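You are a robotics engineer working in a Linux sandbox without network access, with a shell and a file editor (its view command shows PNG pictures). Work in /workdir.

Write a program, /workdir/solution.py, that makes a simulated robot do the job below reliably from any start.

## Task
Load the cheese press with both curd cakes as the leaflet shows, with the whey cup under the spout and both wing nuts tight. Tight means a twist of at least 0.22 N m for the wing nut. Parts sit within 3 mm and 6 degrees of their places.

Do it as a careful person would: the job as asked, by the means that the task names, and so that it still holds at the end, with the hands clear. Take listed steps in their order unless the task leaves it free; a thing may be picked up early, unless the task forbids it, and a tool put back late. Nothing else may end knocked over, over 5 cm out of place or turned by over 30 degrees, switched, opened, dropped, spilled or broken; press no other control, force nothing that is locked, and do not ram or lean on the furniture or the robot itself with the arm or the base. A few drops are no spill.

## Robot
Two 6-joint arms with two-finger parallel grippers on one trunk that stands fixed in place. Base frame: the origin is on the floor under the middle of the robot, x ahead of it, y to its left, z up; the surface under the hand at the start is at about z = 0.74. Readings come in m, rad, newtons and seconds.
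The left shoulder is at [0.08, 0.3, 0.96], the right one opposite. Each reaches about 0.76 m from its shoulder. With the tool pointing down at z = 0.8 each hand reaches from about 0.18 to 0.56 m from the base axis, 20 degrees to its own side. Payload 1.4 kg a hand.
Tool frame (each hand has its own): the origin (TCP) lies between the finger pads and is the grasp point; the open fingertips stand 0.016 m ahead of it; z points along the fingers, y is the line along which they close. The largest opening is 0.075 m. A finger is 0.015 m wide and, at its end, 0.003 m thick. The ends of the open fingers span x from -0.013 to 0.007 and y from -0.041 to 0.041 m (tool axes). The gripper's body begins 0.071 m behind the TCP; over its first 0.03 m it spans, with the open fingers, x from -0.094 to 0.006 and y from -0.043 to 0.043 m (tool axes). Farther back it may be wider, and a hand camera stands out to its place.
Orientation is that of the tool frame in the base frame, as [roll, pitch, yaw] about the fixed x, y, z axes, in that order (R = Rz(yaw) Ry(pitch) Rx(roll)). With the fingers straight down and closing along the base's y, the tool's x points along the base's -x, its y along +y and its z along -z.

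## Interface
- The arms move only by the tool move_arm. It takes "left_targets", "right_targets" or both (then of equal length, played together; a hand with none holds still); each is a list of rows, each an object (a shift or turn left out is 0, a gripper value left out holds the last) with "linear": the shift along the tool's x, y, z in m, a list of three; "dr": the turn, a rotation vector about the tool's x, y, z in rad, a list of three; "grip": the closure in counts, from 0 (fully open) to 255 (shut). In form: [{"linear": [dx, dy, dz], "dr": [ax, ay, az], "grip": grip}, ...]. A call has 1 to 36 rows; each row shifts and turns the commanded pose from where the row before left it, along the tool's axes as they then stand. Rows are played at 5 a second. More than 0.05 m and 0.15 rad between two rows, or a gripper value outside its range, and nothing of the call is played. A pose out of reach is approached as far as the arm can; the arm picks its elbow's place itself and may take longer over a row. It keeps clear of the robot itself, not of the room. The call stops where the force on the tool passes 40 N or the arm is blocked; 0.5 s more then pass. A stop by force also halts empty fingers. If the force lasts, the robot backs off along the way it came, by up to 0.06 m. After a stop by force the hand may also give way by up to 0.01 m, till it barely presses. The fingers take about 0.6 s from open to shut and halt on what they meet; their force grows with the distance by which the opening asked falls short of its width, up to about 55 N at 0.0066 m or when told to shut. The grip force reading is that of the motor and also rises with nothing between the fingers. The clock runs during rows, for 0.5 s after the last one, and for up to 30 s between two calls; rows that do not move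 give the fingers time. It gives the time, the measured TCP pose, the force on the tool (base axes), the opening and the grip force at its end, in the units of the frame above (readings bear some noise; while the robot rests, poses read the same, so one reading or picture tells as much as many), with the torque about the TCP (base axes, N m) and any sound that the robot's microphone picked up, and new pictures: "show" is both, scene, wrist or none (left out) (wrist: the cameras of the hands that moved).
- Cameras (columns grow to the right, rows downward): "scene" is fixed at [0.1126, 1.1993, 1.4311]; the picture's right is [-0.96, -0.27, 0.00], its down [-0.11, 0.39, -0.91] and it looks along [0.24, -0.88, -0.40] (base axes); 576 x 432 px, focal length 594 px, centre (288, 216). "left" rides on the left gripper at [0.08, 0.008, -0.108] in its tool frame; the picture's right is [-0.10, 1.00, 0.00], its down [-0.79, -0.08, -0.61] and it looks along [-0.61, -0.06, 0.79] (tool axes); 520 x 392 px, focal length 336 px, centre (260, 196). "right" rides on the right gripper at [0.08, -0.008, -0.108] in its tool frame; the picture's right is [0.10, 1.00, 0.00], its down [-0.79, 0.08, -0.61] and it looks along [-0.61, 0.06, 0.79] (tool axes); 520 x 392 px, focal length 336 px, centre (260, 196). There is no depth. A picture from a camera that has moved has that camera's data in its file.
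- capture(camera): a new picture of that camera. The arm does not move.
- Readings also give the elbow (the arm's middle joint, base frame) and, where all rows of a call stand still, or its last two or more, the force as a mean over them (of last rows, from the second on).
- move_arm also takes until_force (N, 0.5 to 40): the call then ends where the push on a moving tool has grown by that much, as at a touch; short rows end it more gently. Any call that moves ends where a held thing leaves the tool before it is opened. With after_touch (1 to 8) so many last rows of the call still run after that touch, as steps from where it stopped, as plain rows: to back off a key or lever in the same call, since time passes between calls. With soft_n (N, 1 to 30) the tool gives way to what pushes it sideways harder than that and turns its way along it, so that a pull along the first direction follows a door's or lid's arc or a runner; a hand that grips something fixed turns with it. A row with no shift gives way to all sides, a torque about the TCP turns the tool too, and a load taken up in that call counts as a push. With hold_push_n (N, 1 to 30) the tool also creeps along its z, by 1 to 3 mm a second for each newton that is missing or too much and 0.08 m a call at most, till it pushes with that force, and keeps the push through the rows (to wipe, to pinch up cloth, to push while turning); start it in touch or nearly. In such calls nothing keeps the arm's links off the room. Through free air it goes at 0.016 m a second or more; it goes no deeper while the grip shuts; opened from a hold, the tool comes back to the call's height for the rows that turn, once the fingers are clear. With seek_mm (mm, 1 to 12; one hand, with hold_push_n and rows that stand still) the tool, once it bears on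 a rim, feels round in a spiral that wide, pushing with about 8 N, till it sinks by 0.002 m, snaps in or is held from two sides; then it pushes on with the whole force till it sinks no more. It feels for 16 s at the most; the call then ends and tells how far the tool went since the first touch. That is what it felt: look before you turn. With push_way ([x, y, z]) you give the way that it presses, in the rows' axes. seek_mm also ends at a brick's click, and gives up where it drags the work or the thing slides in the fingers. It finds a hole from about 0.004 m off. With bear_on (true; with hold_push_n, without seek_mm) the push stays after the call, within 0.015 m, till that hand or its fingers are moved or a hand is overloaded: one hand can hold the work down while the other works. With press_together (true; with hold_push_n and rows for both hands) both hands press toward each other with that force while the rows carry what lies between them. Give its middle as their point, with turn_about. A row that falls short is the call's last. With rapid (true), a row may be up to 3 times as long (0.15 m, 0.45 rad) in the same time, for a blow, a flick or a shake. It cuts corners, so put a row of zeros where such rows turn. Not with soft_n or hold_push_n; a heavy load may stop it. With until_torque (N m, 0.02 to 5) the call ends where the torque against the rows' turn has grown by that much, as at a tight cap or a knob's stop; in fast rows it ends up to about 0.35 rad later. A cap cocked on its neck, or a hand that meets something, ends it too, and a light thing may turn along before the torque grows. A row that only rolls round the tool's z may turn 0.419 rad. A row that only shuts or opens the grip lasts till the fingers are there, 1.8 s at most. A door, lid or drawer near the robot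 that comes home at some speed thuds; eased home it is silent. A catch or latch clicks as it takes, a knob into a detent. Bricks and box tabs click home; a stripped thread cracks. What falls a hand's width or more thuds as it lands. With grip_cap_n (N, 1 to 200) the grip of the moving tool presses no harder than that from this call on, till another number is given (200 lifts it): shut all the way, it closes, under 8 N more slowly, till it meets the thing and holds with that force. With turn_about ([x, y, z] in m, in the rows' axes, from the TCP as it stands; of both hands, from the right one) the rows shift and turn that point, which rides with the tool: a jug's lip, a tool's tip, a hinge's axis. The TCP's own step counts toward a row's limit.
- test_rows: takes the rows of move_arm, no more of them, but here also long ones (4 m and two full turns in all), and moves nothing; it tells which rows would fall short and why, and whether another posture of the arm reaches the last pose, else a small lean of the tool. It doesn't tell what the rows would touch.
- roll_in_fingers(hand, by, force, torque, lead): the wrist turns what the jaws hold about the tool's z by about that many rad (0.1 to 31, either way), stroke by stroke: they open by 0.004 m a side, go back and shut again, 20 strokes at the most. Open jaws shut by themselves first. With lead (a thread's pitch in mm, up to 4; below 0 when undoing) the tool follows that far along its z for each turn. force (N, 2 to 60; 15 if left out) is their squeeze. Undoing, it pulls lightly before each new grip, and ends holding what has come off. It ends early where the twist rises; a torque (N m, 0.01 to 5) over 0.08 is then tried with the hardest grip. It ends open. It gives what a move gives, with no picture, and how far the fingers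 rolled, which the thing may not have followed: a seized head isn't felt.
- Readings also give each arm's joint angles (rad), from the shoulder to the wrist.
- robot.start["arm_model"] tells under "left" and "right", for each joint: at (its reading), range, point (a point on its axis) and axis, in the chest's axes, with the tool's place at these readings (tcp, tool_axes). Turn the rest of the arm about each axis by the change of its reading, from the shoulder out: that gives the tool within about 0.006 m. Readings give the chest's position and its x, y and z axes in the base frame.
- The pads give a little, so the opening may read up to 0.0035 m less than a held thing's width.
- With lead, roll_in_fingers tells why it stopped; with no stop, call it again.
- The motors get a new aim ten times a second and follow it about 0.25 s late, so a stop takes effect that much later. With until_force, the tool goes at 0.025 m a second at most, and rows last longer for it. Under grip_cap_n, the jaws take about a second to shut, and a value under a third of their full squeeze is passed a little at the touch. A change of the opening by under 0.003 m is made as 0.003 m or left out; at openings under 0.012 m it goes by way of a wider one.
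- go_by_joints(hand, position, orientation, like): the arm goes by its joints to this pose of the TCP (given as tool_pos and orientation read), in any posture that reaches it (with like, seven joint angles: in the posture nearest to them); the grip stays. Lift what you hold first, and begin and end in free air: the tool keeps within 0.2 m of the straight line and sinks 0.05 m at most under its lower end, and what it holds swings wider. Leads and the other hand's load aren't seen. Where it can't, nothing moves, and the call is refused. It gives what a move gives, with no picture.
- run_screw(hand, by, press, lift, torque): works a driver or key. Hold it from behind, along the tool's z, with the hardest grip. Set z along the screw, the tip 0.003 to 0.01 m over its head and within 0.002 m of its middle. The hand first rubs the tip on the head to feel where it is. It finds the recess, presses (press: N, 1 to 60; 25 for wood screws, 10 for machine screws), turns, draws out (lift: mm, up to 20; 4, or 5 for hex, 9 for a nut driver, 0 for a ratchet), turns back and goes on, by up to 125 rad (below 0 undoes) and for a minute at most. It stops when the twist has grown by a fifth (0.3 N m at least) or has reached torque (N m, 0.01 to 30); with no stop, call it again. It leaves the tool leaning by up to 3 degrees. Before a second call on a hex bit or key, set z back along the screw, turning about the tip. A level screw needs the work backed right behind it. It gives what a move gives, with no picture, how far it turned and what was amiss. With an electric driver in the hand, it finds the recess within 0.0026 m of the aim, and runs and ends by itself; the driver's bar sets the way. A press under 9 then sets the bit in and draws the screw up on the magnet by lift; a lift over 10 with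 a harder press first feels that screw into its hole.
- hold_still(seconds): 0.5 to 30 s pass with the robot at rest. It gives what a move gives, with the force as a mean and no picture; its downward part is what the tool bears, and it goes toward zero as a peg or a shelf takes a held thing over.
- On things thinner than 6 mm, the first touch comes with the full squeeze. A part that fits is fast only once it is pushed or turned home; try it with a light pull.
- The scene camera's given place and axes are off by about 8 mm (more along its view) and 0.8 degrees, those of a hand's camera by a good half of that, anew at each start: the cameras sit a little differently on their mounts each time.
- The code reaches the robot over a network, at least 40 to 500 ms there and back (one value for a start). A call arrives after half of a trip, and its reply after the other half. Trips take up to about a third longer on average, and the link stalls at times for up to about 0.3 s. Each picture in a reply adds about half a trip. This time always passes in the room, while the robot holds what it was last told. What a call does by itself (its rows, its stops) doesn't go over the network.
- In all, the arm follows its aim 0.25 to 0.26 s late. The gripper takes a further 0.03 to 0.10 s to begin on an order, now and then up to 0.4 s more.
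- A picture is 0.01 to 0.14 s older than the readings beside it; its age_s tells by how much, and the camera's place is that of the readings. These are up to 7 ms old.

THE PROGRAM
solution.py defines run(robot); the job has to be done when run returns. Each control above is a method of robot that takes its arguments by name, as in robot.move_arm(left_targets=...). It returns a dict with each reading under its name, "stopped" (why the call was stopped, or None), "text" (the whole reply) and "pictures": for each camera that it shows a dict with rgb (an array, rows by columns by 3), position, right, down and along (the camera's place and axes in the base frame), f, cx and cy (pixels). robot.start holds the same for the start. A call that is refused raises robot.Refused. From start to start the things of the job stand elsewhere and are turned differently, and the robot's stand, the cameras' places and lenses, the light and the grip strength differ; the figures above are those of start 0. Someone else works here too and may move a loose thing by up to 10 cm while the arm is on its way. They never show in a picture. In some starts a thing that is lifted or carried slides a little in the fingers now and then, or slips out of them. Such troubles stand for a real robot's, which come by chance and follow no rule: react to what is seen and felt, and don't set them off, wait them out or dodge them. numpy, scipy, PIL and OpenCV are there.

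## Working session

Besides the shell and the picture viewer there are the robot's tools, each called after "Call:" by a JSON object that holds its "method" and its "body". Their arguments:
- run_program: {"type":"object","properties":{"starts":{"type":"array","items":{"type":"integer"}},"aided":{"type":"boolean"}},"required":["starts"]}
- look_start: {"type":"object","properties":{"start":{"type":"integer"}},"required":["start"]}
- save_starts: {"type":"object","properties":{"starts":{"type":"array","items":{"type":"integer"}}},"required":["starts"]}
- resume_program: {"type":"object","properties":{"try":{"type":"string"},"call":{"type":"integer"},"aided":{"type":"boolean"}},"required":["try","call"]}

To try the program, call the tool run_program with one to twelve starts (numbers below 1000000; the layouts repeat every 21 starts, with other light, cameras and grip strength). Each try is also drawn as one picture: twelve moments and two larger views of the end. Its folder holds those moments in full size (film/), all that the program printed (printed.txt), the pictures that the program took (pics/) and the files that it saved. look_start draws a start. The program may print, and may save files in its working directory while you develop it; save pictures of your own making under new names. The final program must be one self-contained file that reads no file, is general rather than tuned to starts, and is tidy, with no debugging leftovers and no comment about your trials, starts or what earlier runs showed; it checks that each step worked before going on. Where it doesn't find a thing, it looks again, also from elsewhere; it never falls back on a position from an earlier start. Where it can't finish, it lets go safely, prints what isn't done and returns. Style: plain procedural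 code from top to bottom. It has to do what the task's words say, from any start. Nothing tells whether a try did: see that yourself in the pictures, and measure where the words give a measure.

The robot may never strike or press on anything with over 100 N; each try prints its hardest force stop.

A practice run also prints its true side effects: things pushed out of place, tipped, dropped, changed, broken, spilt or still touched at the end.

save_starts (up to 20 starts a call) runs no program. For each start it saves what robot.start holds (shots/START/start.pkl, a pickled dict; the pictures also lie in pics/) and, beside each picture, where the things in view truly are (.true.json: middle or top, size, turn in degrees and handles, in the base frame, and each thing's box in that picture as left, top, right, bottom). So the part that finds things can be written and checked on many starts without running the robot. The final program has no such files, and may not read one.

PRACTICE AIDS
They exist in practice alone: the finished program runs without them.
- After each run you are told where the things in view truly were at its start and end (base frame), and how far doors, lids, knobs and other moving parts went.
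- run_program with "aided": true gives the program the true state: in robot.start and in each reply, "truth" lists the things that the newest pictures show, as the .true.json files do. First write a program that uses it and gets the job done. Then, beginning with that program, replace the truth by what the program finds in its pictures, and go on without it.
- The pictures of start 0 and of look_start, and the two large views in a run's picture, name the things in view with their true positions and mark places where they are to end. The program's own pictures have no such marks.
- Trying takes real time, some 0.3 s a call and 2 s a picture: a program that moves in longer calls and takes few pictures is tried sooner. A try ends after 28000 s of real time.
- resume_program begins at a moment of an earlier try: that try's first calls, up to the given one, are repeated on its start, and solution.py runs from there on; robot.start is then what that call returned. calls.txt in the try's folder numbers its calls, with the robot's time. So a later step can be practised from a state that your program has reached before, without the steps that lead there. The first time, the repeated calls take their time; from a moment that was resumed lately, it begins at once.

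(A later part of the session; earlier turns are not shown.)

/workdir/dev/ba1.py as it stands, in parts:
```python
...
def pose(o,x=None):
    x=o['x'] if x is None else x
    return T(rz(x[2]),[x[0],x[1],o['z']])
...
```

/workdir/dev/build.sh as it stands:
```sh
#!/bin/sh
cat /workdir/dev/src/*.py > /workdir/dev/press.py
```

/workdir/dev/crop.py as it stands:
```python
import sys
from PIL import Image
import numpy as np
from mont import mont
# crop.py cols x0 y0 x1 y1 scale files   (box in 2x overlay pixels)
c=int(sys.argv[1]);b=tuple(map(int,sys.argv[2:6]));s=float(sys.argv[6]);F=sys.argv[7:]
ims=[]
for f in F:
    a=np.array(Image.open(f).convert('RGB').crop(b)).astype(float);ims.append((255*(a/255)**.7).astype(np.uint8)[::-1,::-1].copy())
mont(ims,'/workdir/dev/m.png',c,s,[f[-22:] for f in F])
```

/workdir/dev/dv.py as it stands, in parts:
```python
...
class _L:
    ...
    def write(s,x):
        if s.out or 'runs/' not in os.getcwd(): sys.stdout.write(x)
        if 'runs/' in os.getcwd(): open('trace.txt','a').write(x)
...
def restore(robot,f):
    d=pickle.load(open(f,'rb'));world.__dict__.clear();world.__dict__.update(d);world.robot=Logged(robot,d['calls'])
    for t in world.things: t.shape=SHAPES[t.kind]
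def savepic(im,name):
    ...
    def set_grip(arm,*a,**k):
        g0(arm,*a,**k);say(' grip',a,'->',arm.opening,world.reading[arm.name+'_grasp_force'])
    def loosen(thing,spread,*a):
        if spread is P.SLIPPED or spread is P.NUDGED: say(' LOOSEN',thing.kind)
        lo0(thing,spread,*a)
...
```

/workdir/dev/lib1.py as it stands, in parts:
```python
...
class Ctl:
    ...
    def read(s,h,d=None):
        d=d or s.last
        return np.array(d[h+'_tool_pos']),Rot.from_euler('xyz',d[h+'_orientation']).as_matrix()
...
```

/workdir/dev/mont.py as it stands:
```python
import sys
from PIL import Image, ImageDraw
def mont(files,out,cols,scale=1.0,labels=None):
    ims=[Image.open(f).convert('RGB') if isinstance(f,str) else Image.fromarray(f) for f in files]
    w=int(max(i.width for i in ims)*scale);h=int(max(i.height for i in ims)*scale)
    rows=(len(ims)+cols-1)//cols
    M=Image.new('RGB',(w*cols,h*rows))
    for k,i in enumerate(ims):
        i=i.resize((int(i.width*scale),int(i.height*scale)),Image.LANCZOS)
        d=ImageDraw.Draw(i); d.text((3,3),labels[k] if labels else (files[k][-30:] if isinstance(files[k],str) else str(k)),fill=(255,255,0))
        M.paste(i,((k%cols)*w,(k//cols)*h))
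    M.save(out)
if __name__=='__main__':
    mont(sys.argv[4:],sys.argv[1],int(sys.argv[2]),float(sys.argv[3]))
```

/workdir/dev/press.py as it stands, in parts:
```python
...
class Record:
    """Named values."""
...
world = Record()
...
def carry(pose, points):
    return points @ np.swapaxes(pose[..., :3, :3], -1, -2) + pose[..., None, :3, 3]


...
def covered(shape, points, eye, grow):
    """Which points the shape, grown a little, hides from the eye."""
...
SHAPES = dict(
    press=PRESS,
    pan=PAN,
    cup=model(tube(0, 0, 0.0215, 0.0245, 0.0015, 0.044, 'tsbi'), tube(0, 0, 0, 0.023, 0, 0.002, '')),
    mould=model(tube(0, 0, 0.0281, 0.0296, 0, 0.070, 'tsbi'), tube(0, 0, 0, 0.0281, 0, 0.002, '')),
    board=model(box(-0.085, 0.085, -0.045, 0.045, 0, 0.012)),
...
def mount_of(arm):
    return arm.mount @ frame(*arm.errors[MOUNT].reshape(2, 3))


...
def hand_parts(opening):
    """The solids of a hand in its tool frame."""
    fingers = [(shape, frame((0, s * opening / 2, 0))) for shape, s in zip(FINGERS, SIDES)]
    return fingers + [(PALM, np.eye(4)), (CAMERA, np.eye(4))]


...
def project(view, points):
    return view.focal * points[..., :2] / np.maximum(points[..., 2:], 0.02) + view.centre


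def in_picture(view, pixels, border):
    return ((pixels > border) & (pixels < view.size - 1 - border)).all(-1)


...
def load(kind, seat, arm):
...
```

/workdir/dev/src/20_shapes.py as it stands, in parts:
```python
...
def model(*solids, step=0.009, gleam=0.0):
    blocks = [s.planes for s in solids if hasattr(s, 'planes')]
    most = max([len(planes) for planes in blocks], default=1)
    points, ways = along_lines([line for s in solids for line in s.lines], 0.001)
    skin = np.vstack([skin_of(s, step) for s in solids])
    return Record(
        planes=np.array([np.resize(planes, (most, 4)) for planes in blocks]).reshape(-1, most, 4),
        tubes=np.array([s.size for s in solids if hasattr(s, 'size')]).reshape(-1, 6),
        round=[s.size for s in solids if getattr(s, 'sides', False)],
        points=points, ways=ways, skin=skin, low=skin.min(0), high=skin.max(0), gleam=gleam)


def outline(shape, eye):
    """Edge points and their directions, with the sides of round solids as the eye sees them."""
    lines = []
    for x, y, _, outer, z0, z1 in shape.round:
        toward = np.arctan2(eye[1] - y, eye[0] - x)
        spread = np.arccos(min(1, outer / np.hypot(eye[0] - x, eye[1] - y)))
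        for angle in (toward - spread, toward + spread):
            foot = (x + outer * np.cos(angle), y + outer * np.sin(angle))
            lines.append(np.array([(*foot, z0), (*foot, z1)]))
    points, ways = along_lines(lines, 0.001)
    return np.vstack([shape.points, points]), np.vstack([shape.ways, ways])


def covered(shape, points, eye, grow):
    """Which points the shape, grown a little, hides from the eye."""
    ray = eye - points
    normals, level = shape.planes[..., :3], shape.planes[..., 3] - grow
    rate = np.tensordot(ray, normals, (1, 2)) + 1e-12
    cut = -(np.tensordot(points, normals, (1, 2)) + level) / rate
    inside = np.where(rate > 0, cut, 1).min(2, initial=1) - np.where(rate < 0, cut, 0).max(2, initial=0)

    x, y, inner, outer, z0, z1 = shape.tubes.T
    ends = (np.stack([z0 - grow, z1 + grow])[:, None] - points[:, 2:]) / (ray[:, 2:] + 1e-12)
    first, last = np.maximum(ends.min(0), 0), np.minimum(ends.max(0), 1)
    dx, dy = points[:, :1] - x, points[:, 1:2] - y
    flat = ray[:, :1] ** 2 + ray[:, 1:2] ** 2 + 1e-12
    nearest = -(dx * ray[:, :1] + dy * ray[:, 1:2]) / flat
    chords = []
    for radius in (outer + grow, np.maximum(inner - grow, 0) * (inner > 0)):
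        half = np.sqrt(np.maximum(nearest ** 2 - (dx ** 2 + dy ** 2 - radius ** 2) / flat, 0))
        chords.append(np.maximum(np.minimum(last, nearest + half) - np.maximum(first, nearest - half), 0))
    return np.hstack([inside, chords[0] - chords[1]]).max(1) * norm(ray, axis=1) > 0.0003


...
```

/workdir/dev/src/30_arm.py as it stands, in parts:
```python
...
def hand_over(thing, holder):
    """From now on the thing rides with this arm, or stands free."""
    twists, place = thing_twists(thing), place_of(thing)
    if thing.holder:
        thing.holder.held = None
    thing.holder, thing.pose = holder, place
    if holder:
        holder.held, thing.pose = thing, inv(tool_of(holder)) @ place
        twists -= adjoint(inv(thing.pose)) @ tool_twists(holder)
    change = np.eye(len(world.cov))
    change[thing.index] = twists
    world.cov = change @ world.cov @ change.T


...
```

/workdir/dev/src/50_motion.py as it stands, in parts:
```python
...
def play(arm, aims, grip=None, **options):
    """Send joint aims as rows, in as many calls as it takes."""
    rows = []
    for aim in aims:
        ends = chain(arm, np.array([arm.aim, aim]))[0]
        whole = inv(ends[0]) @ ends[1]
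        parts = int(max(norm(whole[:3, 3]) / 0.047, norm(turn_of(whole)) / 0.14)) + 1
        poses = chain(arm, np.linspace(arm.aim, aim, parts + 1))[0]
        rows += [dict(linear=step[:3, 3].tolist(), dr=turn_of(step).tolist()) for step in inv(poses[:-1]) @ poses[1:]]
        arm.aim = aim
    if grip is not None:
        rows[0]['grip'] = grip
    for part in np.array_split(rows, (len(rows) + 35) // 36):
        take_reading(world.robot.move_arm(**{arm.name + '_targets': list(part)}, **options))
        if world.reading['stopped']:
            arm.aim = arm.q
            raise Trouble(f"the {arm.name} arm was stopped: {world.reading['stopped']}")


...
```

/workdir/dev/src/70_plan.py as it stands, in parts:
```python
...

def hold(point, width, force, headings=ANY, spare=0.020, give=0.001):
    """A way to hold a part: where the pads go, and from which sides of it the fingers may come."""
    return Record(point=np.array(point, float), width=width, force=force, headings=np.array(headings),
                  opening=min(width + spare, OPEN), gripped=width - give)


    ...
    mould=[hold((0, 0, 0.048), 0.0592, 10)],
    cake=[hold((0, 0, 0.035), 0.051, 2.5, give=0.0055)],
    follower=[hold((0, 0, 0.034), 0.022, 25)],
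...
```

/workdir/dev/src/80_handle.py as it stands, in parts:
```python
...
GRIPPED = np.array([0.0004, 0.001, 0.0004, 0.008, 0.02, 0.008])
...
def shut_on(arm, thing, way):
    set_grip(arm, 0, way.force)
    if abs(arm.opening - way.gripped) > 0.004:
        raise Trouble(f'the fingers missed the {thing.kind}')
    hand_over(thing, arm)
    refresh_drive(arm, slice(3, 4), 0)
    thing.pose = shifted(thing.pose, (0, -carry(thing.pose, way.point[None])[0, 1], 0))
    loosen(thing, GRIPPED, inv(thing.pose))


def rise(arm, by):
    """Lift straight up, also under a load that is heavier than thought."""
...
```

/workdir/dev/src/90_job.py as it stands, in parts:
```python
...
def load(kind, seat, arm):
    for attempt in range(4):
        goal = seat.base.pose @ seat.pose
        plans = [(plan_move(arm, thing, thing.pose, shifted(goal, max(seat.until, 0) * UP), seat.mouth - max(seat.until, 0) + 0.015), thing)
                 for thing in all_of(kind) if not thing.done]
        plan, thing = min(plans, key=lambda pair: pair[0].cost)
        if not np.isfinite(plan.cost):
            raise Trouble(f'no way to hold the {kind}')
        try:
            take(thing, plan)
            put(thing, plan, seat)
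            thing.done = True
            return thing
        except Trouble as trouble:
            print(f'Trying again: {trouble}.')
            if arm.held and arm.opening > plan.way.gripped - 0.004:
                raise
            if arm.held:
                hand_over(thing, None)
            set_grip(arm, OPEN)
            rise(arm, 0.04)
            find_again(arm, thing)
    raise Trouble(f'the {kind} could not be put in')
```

```bash
cd /workdir/dev; cat ../runs/014_start1/trace.txt | cut -c1-190; python crop.py 3 200 80 880 620 0.9 $(ls ../runs/014_start1/ov/*.jpg | tail -n 6)
```

```text
[165 t=384 w=4] CHECKPOINT restl
[166 t=388 w=9]  grip (0.071,) -> 0.0711 0.0
[168 t=392 w=13]  look r cak0.96 fol0.99 fol0.78 bar0.94 nut0.75 nut0.80
[170 t=396 w=16]  look r boa0.78 cak0.94 cak0.82 fol0.85 bar0.94 nut0.89
[172 t=400 w=19]  look r cak0.87 cak0.91 fol0.81 bar0.87 nut0.81
[177 t=411 w=27]  settle True 5 calls [-0.1 -0.5 -0.1] [ 1. -3. -2.]
[178 t=414 w=30]  grip (0, 2.5) -> 0.0429 4.8
[180 t=417 w=35]  look r cak0.69 cak0.55 fol0.75 fol0.95 bar0.89 nut0.89 cake est [ 386.9 -260.7  801.4] yaw -0.4 tilt 0.3 | true [ 395. -263.  801.] yaw -64.0 tilt 0
[182 t=425 w=46]  look r pre0.89 cak0.55 mou0.88 mou0.83 cake est [533.5  33.1 914.2] yaw 88.4 tilt 0.3 | true [545.  32. 914.] yaw 25.0 tilt 0
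[182 t=425 w=46]  settle False 0 calls [ 2.6 -4.7 13.6] [ -4.  -3. -22.]
[186 t=434 w=55]  settle True 4 calls [-0.6 -0.6 -0.6] [-0. -2. 44.]
[187 t=434 w=57]  LOOSEN mould
[187 t=434 w=57]  look r pre0.00 cak0.00 mou0.80 mou0.82 cake est [530.2  38.2 900.7] yaw 92.3 tilt 0.2 | true [541.  38. 901.] yaw 29.0 tilt 0
[187 t=434 w=57] FAILED Trouble('the cake is not where it was') ['<lambda>:11', 'load:1312', 'put:1278', 'line_up:1250', 'sight:1201']
```

View /workdir/dev/m.png

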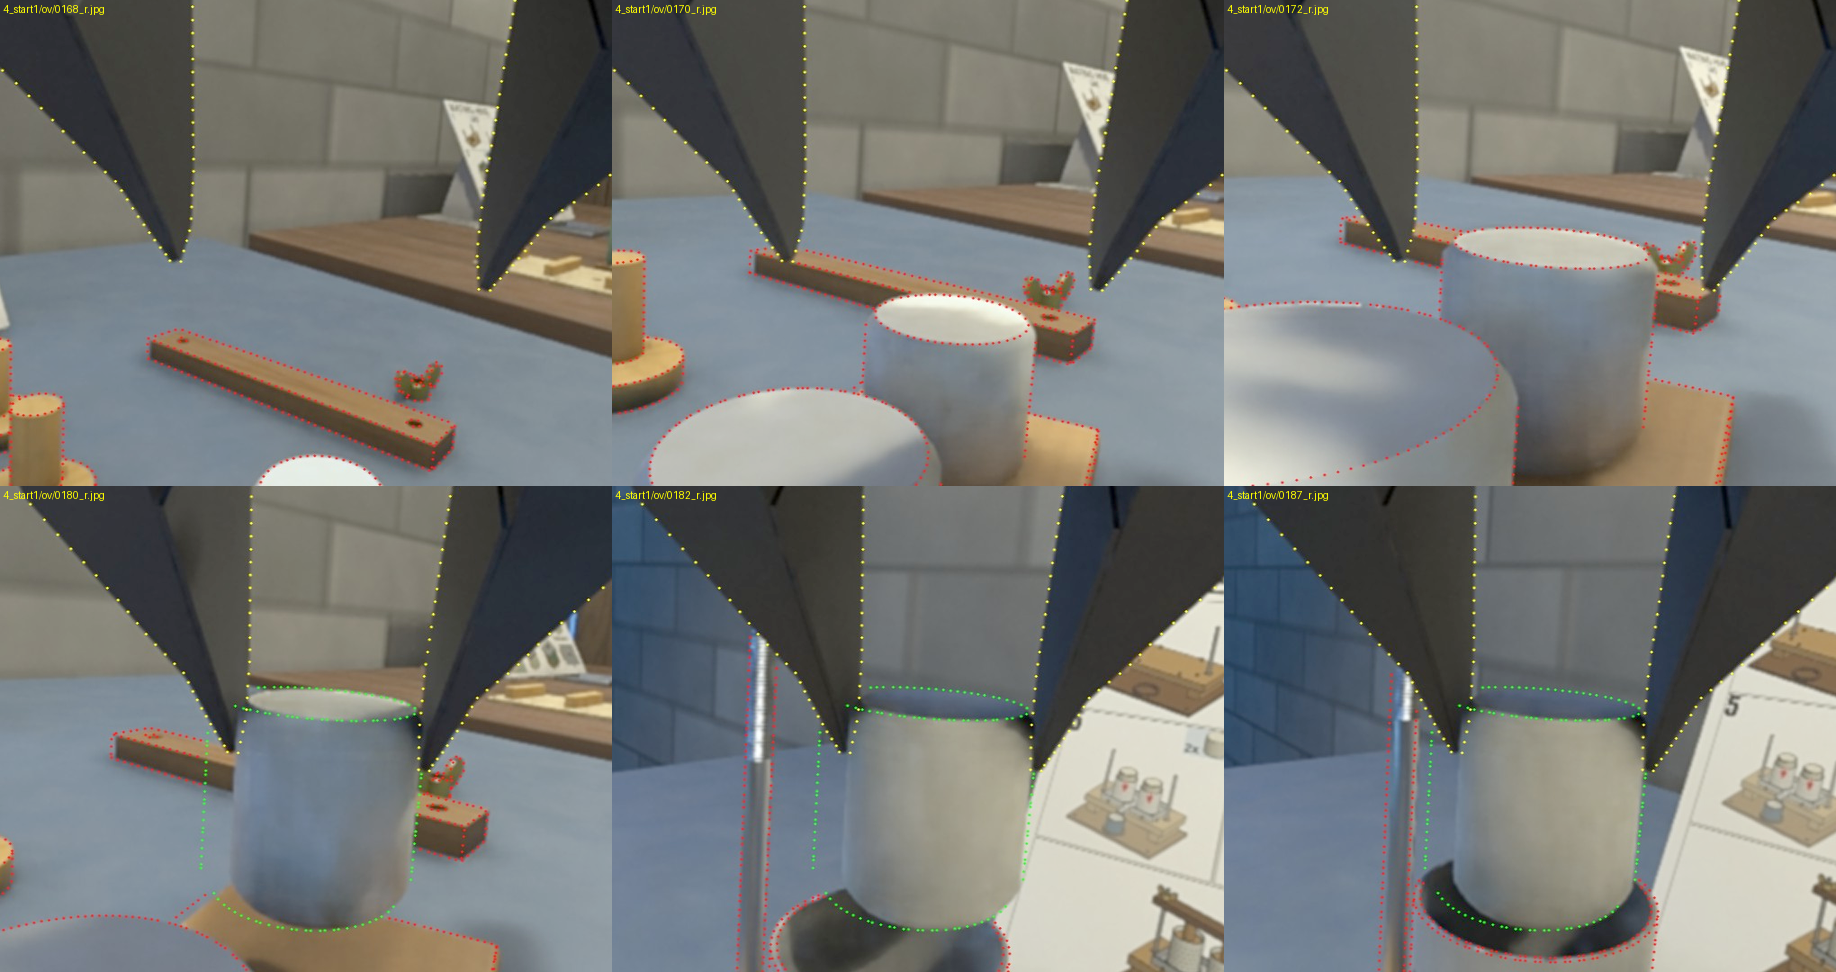

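```bash
cd /workdir/dev; python - <<'EOF'
s=open('src/20_shapes.py').read()
s=s.replace("high=skin.max(0), gleam=gleam)","high=skin.max(0), gleam=gleam, squeeze=np.eye(3))")
s=s.replace('''def outline(shape, eye):
    """Edge points and their directions, with the sides of round solids as the eye sees them."""
    lines = []
''','''def squeezed(shape, along, ratio):
    return Record(**{**vars(shape), 'squeeze': np.eye(3) - (1 - ratio) * np.outer(along, along)})


def outline(shape, eye):
    """Edge points and their directions, with the sides of round solids as the eye sees them."""
    lines, eye = [], eye @ inv(shape.squeeze)
''')
s=s.replace("return np.vstack([shape.points, points]), np.vstack([shape.ways, ways])","return np.vstack([shape.points, points]) @ shape.squeeze, np.vstack([shape.ways, ways]) @ shape.squeeze")
s=s.replace('''    ray = eye - points
''','''    points, ray = points @ inv(shape.squeeze), (eye - points) @ inv(shape.squeeze)
''')
open('src/20_shapes.py','w').write(s)
s=open('src/30_arm.py').read()
s=s.replace("    thing.holder, thing.pose = holder, place\n","    thing.holder, thing.pose, thing.shape = holder, place, SHAPES[thing.kind]\n")
open('src/30_arm.py','w').write(s)
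s=open('src/70_plan.py').read()
s=s.replace("spare=0.020, give=0.001):","spare=0.020, squeeze=0.0):").replace("gripped=width - give)","squeeze=squeeze)").replace("0.051, 2.5, give=0.0055)","0.051, 4.5, squeeze=0.0055)")
open('src/70_plan.py','w').write(s)
s=open('src/80_handle.py').read()
s=s.replace('''    set_grip(arm, 0, way.force)
    if abs(arm.opening - way.gripped) > 0.004:
''','''    set_grip(arm, way.width - way.squeeze if way.squeeze else 0, way.force)
    if abs(arm.opening - way.width + max(way.squeeze, 0.001)) > 0.004:
''').replace('''    loosen(thing, GRIPPED, inv(thing.pose))
''','''    loosen(thing, GRIPPED, inv(thing.pose))
    if way.squeeze:
        thing.shape = squeezed(thing.shape, thing.pose[1, :3], arm.opening / way.width)
''')
open('src/80_handle.py','w').write(s)
s=open('src/90_job.py').read().replace("plan.way.gripped - 0.004","plan.way.width - 0.01");open('src/90_job.py','w').write(s)
s=open('dv.py').read().replace("for t in world.things: t.shape=SHAPES[t.kind]","for t in world.things: t.shape=Record(**{**vars(SHAPES[t.kind]),'squeeze':getattr(t.shape,'squeeze',np.eye(3))})");open('dv.py','w').write(s)
EOF
sh build.sh
```

```text
(no output)
```

Call:
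{"method": "resume_program", "body": {"try": "013_start1", "call": 164, "aided": true}}

```text
start 1: the program ran to its end; ended at 525 s after 58 calls; force stops 0; side effects: none; picture: runs/015_start1/film.png
truly, at the start (base frame, m): whey pan middle [0.627, 0.311, 0.749], turned -119.0 degrees; cheese mould middle [0.36, 0.304, 0.775], turned -90.0 degrees; curd cake middle [0.361, -0.185, 0.774], turned -66.0 degrees; wooden follower middle [0.617, -0.219, 0.767], turned -102.0 degrees; cheese mould middle [0.464, 0.199, 0.775], turned -83.0 degrees; curd cake middle [0.395, -0.262, 0.774], turned -66.0 degrees; wooden follower middle [0.529, -0.211, 0.767], turned -83.0 degrees; pressure bar middle [0.546, -0.385, 0.748], turned 10.0 degrees; whey cup middle [0.457, 0.439, 0.762], turned -113.0 degrees; wing nut middle [0.314, -0.457, 0.751], turned -97.0 degrees; wing nut middle [0.489, -0.465, 0.751], turned -101.0 degrees; curd board middle [0.378, -0.224, 0.746], turned -66.0 degrees
truly, at the end (base frame, m): whey pan middle [0.524, -0.001, 0.811], turned -90.0 degrees; cheese mould middle [0.54, 0.038, 0.841], turned -150.0 degrees; curd cake middle [0.361, -0.185, 0.774], turned -66.0 degrees; wooden follower middle [0.617, -0.219, 0.767], turned -102.0 degrees; cheese mould middle [0.54, -0.042, 0.841], turned -54.0 degrees; curd cake middle [0.396, -0.263, 0.774], turned -65.0 degrees; wooden follower middle [0.529, -0.211, 0.767], turned -83.0 degrees; pressure bar middle [0.546, -0.385, 0.748], turned 10.0 degrees; whey cup middle [0.448, 0.0, 0.772], turned -83.0 degrees; wing nut middle [0.314, -0.457, 0.751], turned -97.0 degrees; wing nut middle [0.489, -0.465, 0.751], turned -101.0 degrees; curd board middle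 [0.378, -0.224, 0.746], turned -66.0 degrees
Trying again: the right arm was stopped: stopped in row 3 (right hand): the held thing left the tool; the commanded pose is now the measured one.
Trying again: the right arm was stopped: stopped in row 3 (right hand): the held thing left the tool; the commanded pose is now the measured one.
Trying again: the right arm was stopped: stopped in row 3 (right hand): the held thing left the tool; the commanded pose is now the measured one.
Trying again: the right arm was stopped: stopped in row 3 (right hand): the held thing left the tool; the commanded pose is now the measured one.
[222 t=524 w=134] FAILED Trouble('the cake could not be put in') ['<lambda>:11', 'load:1330']
```

```bash
cd /workdir/dev; grep -E "grip|settle" ../runs/015_start1/trace.txt | cut -c1-190 | head; python - <<'EOF'
import pickle
for r in('013_start0','013_start1','014_start1','015_start1'):
  log=pickle.load(open(f'/workdir/runs/{r}/log.pkl','rb'))
  for m,kw,d in log:
    if 'right_targets' in kw and kw.get('grip_cap_n',200)<10: print(r,kw['right_targets'][0]['grip'],kw['grip_cap_n'],d['right_grip_width'],d['right_grasp_force'],d['text'].split('\n')[0][:80],[l for l in d['text'].split('\n') if 'grip' in l and 'width' not in l][:2])
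  if '014' in r:
    print([(d['right_grip_width'],d['right_grasp_force']) for m,kw,d in log[13:] if m=='move_arm'])
EOF
```

```text
[166 t=388 w=8]  grip (0.071,) -> 0.0711 0.2
[173 t=402 w=22]  settle True 1 calls [0.7 0.1 0. ] [-1. -2.  0.]
[175 t=408 w=28]  grip (0.075,) -> 0.0749 0.0
[179 t=421 w=41]  grip (0.071,) -> 0.0711 0.1
[189 t=442 w=59]  settle True 4 calls [ 0.3 -0.2  0.3] [-7.  0.  2.]
[191 t=447 w=64]  grip (0.075,) -> 0.0749 0.1
[195 t=460 w=76]  grip (0.071,) -> 0.0707 0.2
[203 t=477 w=91]  settle True 2 calls [ 0.1 -0.  -0.1] [ -8.   6. -11.]
[205 t=482 w=95]  grip (0.075,) -> 0.0745 0.1
[209 t=494 w=108]  grip (0.071,) -> 0.0707 0.0
013_start0 255 3.5 0.0433 5.2 time: 370.2 []
013_start0 255 3.5 0.0442 4.4 time: 401.5 []
013_start0 255 3.5 0.0433 5.8 time: 431.2 []
013_start0 255 3.5 0.0433 5.6 time: 466.6 []
013_start1 255 3.5 0.0456 3.0 time: 407.8 []
013_start1 255 3.5 0.0452 2.4 time: 442.3 []
013_start1 255 3.5 0.0445 3.8 time: 482.2 []
013_start1 255 3.5 0.0445 3.7 time: 516.1 []
014_start1 255 2.5 0.0429 4.8 time: 414.1 []
[(0.0711, 0.1), (0.0429, 4.8), (0.0429, 5.7), (0.0429, 5.0), (0.0429, 5.7), (0.0429, 5.4), (0.0429, 5.4), (0.0429, 5.6)]
015_start1 100 4.5 0.0445 3.5 time: 405.4 []
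015_start1 100 4.5 0.0437 3.9 time: 444.9 []
015_start1 100 4.5 0.0433 4.9 time: 479.8 []
015_start1 100 4.5 0.0433 5.3 time: 514.5 []
```

```bash
cd /workdir/dev; python - <<'EOF'
s=open('src/80_handle.py').read()
s=s.replace('''    set_grip(arm, way.width - way.squeeze if way.squeeze else 0, way.force)
''','''    if way.squeeze:
        set_grip(arm, way.width - 0.001, way.force)
    set_grip(arm, 0, way.force)
''')
open('src/80_handle.py','w').write(s)
s=open('src/70_plan.py').read().replace("0.051, 4.5, squeeze=0.0055)","0.051, 3, squeeze=0.005)");open('src/70_plan.py','w').write(s)
s=open('src/50_motion.py').read()
s=s.replace('''            arm.aim = arm.q
            raise Trouble''','''            arm.aim = arm.q
        if world.reading['stopped'] and grip is None:
            raise Trouble''');open('src/50_motion.py','w').write(s)
EOF
sh build.sh
```

```text
(no output)
```

Call:
{"method": "resume_program", "body": {"try": "013_start1", "call": 164, "aided": true}}

```text
start 1: the program ran to its end; ended at 602 s after 97 calls; force stops 0; side effects: none; picture: runs/016_start1/film.png
truly, at the start (base frame, m): whey pan middle [0.627, 0.311, 0.749], turned -119.0 degrees; cheese mould middle [0.36, 0.304, 0.775], turned -90.0 degrees; curd cake middle [0.361, -0.185, 0.774], turned -66.0 degrees; wooden follower middle [0.617, -0.219, 0.767], turned -102.0 degrees; cheese mould middle [0.464, 0.199, 0.775], turned -83.0 degrees; curd cake middle [0.395, -0.262, 0.774], turned -66.0 degrees; wooden follower middle [0.529, -0.211, 0.767], turned -83.0 degrees; pressure bar middle [0.546, -0.385, 0.748], turned 10.0 degrees; whey cup middle [0.457, 0.439, 0.762], turned -113.0 degrees; wing nut middle [0.314, -0.457, 0.751], turned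 -97.0 degrees; wing nut middle [0.489, -0.465, 0.751], turned -101.0 degrees; curd board middle [0.378, -0.224, 0.746], turned -66.0 degrees
truly, at the end (base frame, m): whey pan middle [0.524, -0.001, 0.811], turned -90.0 degrees; cheese mould middle [0.538, 0.039, 0.841], turned -151.0 degrees; cheese mould middle [0.539, -0.043, 0.841], turned -52.0 degrees; wooden follower middle [0.539, -0.042, 0.882], turned -133.0 degrees; pressure bar middle [0.546, -0.385, 0.748], turned 10.0 degrees; whey cup middle [0.448, 0.0, 0.772], turned -83.0 degrees; wing nut middle [0.314, -0.457, 0.751], turned -97.0 degrees; wing nut middle [0.489, -0.465, 0.751], turned -101.0 degrees; curd board middle [0.378, -0.224, 0.746], turned -66.0 degrees
[189 t=438 w=64] DONE cake est [530.7  37.5 830.3] yaw 90.3 tilt 0.5 | true [538.  41. 832.] yaw 28.0 tilt 0
[213 t=492 w=122] DONE cake est [532.9 -44.  830.3] yaw -100.8 tilt 0.5 | true [542. -42. 832.] yaw -167.0 tilt 0
[235 t=541 w=177] DONE follower est [531.   39.3 880.5] yaw 50.3 tilt 0.4 | true [539.  39. 882.] yaw -50.0 tilt 0
[260 t=596 w=239] DONE follower est [530.7 -42.2 880.1] yaw -50.9 tilt 1.4 | true [539. -42. 882.] yaw -133.0 tilt 0
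```

```bash
cd /workdir/dev; grep -E "grip|LOOS|held|cake est" ../runs/016_start1/trace.txt | cut -c1-190 | head -40; ls ../runs/016_start1/ov | tr '\n' ' '
```

```text
[166 t=388 w=8]  grip (0.071,) -> 0.0711 0.2
[174 t=405 w=24]  grip (0.049999999999999996, 3) -> 0.049 0.7
[175 t=407 w=27]  grip (0, 3) -> 0.0441 4.4
[177 t=410 w=31]  look r boa0.00 cak0.80 cak0.87 fol0.66 fol0.91 bar0.87 nut0.94 cake est [ 385.7 -261.7  796.6] yaw -1.4 tilt 0.7 | true [ 395. -262.  796.] yaw -66.0 tilt 0
[179 t=418 w=41]  look r pre0.85 cak0.91 mou0.88 cake est [536.5  32.4 920.1] yaw 88.0 tilt 0.5 | true [547.  34. 920.] yaw 23.0 tilt 1
[184 t=427 w=52]  look r pre0.98 cak0.88 mou0.80 mou0.86 cake est [530.4  37.6 901. ] yaw 90.6 tilt 0.8 | true [540.  39. 901.] yaw 27.0 tilt 1
[186 t=432 w=58]  look r pre0.88 cak0.91 mou0.86 mou0.87 cake est [530.2  37.1 873.5] yaw 90.3 tilt 0.5 | true [540.  38. 874.] yaw 26.0 tilt 1
[187 t=435 w=61]  grip (0.061,) -> 0.0612 0.0
[189 t=438 w=64] DONE cake est [530.7  37.5 830.3] yaw 90.3 tilt 0.5 | true [538.  41. 832.] yaw 28.0 tilt 0
[190 t=442 w=68]  grip (0.071,) -> 0.0711 0.0
[201 t=466 w=89]  grip (0.049999999999999996, 3) -> 0.049 1.1
[202 t=468 w=92]  grip (0, 3) -> 0.0448 2.8
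[204 t=470 w=96]  look r pre0.65 boa0.00 cak0.76 mou0.86 pan0.77 cake est [ 351.3 -185.3  798.2] yaw -0.1 tilt 0.1 | true [ 360. -185.  798.] yaw -66.0 tilt 0
[206 t=478 w=106]  look r pre0.70 cak0.75 mou0.87 cake est [527.8 -40.8 914. ] yaw -99.3 tilt 1.0 | true [537. -39. 914.] yaw -165.0 tilt 1
[208 t=481 w=110]  look r pre0.83 cak0.77 mou0.86 pan0.70 cake est [531.7 -43.5 901.9] yaw -102.5 tilt 0.2 | true [542. -42. 902.] yaw -168.0 tilt 0
[210 t=486 w=117]  look r pre0.97 cak0.86 mou0.71 mou0.73 pan0.83 cake est [532.9 -44.  873.7] yaw -100.8 tilt 0.5 | true [542. -42. 874.] yaw -167.0 tilt 1
[211 t=489 w=119]  grip (0.061,) -> 0.0608 0.0
[213 t=492 w=122] DONE cake est [532.9 -44.  830.3] yaw -100.8 tilt 0.5 | true [542. -42. 832.] yaw -167.0 tilt 0
[214 t=497 w=127]  grip (0.041999999999999996,) -> 0.0418 0.0
[216 t=501 w=132]  LOOSEN follower
[218 t=504 w=135]  LOOSEN follower
[222 t=514 w=143]  grip (0, 25) -> 0.0209 21.2
[226 t=524 w=156]  LOOSEN mould
[233 t=538 w=173]  grip (0.032,) -> 0.0319 0.0
[236 t=545 w=181]  grip (0.041999999999999996,) -> 0.0418 0.0
[238 t=550 w=185]  LOOSEN follower
[246 t=567 w=200]  grip (0, 25) -> 0.0209 20.3
[258 t=593 w=237]  grip (0.032,) -> 0.0319 0.1
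[260 t=596 w=239]  LOOSEN mould
0168_r.jpg 0170_r.jpg 0172_r.jpg 0177_r.jpg 0179_r.jpg 0184_r.jpg 0186_r.jpg 0189_r.jpg 0192_r.jpg 0194_r.jpg 0196_r.jpg 0204_r.jpg 0206_r.jpg 0208_r.jpg 0210_r.jpg 0213_r.jpg 0216_r.jpg 0218_r.jpg 0220_r.jpg 0224_r.jpg 0226_r.jpg 0230_r.jpg 0232_r.jpg 0235_r.jpg 0238_r.jpg 0240_r.jpg 0242_r.jpg 0248_r.jpg 0250_r.jpg 0255_r.jpg 0257_r.jpg 0260_r.jpg 
```

View /workdir/runs/016_start1/film.png

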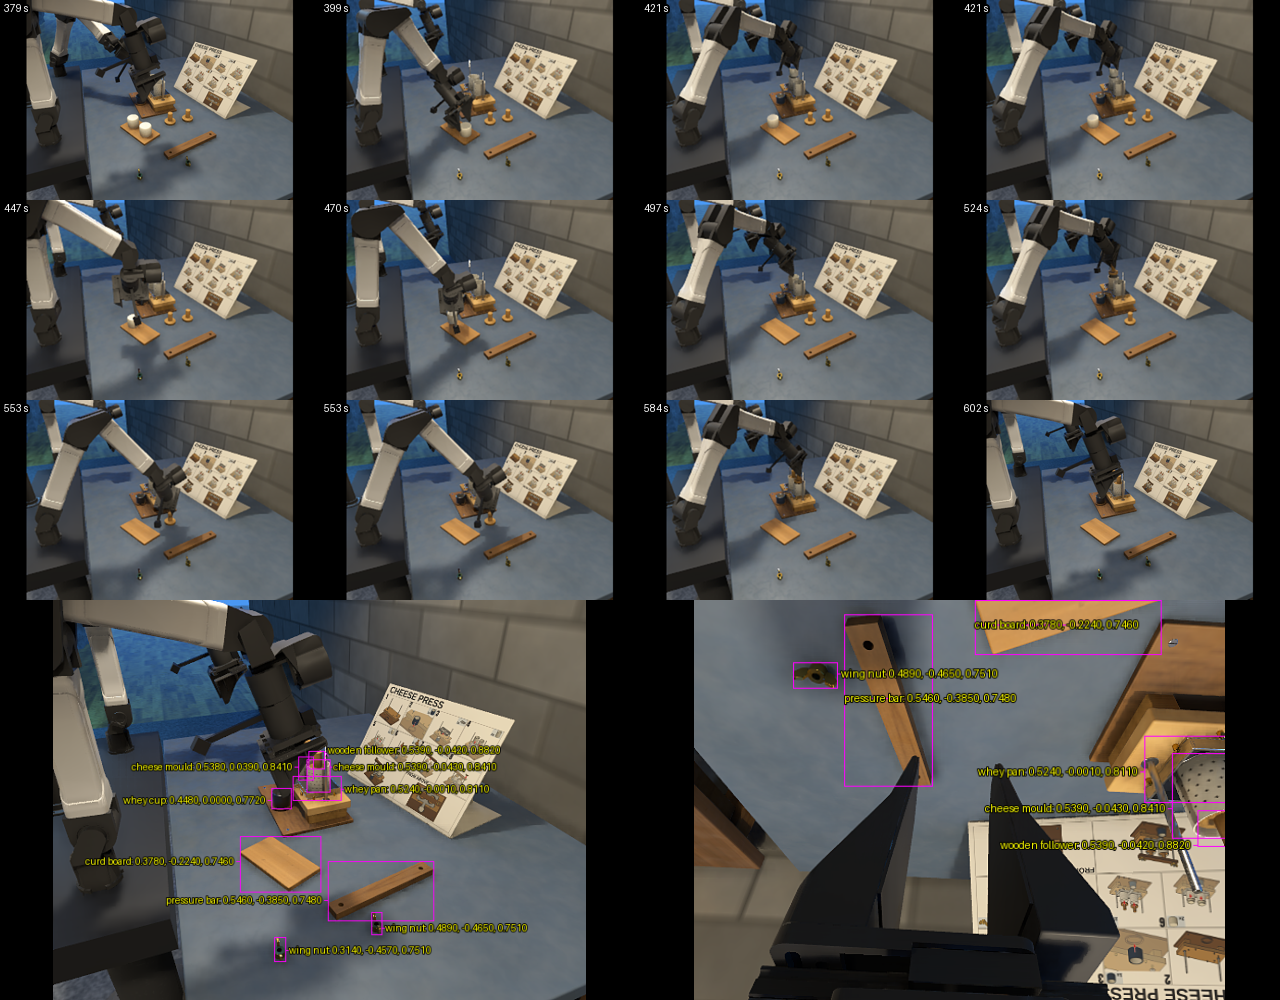

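```bash
cd /workdir/dev; cat > t_z.py <<'EOF'
import sys,pickle; sys.path.insert(0,'/workdir/dev')
from dv import *
ims=[];lab=[]
def best(kind,pt,n,r):
    c=[]
    for run in('010_start1','010_start2','010_start14'):
        views,ths=pickle.load(open(f'rep_{run}.pkl','rb'))
        for t in ths:
            if t.kind!=kind: continue
            for v in views:
                for p in pt:
                    a=carry(inv(v.cam)@t.pose,np.array([p]))[0];u=project(v,a)
                    if a[2]>.04 and in_picture(v,u,20) and not any(covered(sh,carry(inv(at)@mount_of(v.arm),a[None]),(inv(at)@mount_of(v.arm))[:3,3],.003)[0] for sh,at in hand_parts(v.opening)[:3]):
                        h=int(r*v.focal/a[2]);x,y=u.round().astype(int);c.append((a[2],v.image[max(y-h,0):y+h,max(x-h,0):x+h].copy(),run,v.n))
    for d,im,run,k in sorted(c,key=lambda c:c[0])[:n]:
        im=255*(im/np.percentile(im,99.7)).clip(0,1)**.75;ims.append(cv2.resize(im,(380,380),interpolation=cv2.INTER_CUBIC).clip(0,255).astype(np.uint8)[::-1,::-1].copy());lab.append(f'{run} {k} {d:.3f}')
best('bar',[(.1,0,.016),(-.1,0,.016)],5,.02);best('press',[(0,.1,.2),(0,-.1,.2)],5,.016);best('nut',[(0,0,.01)],5,.025)
mont(ims,'m.png',5,1,lab)
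EOF
python t_z.py
```

```text
(no output)
```

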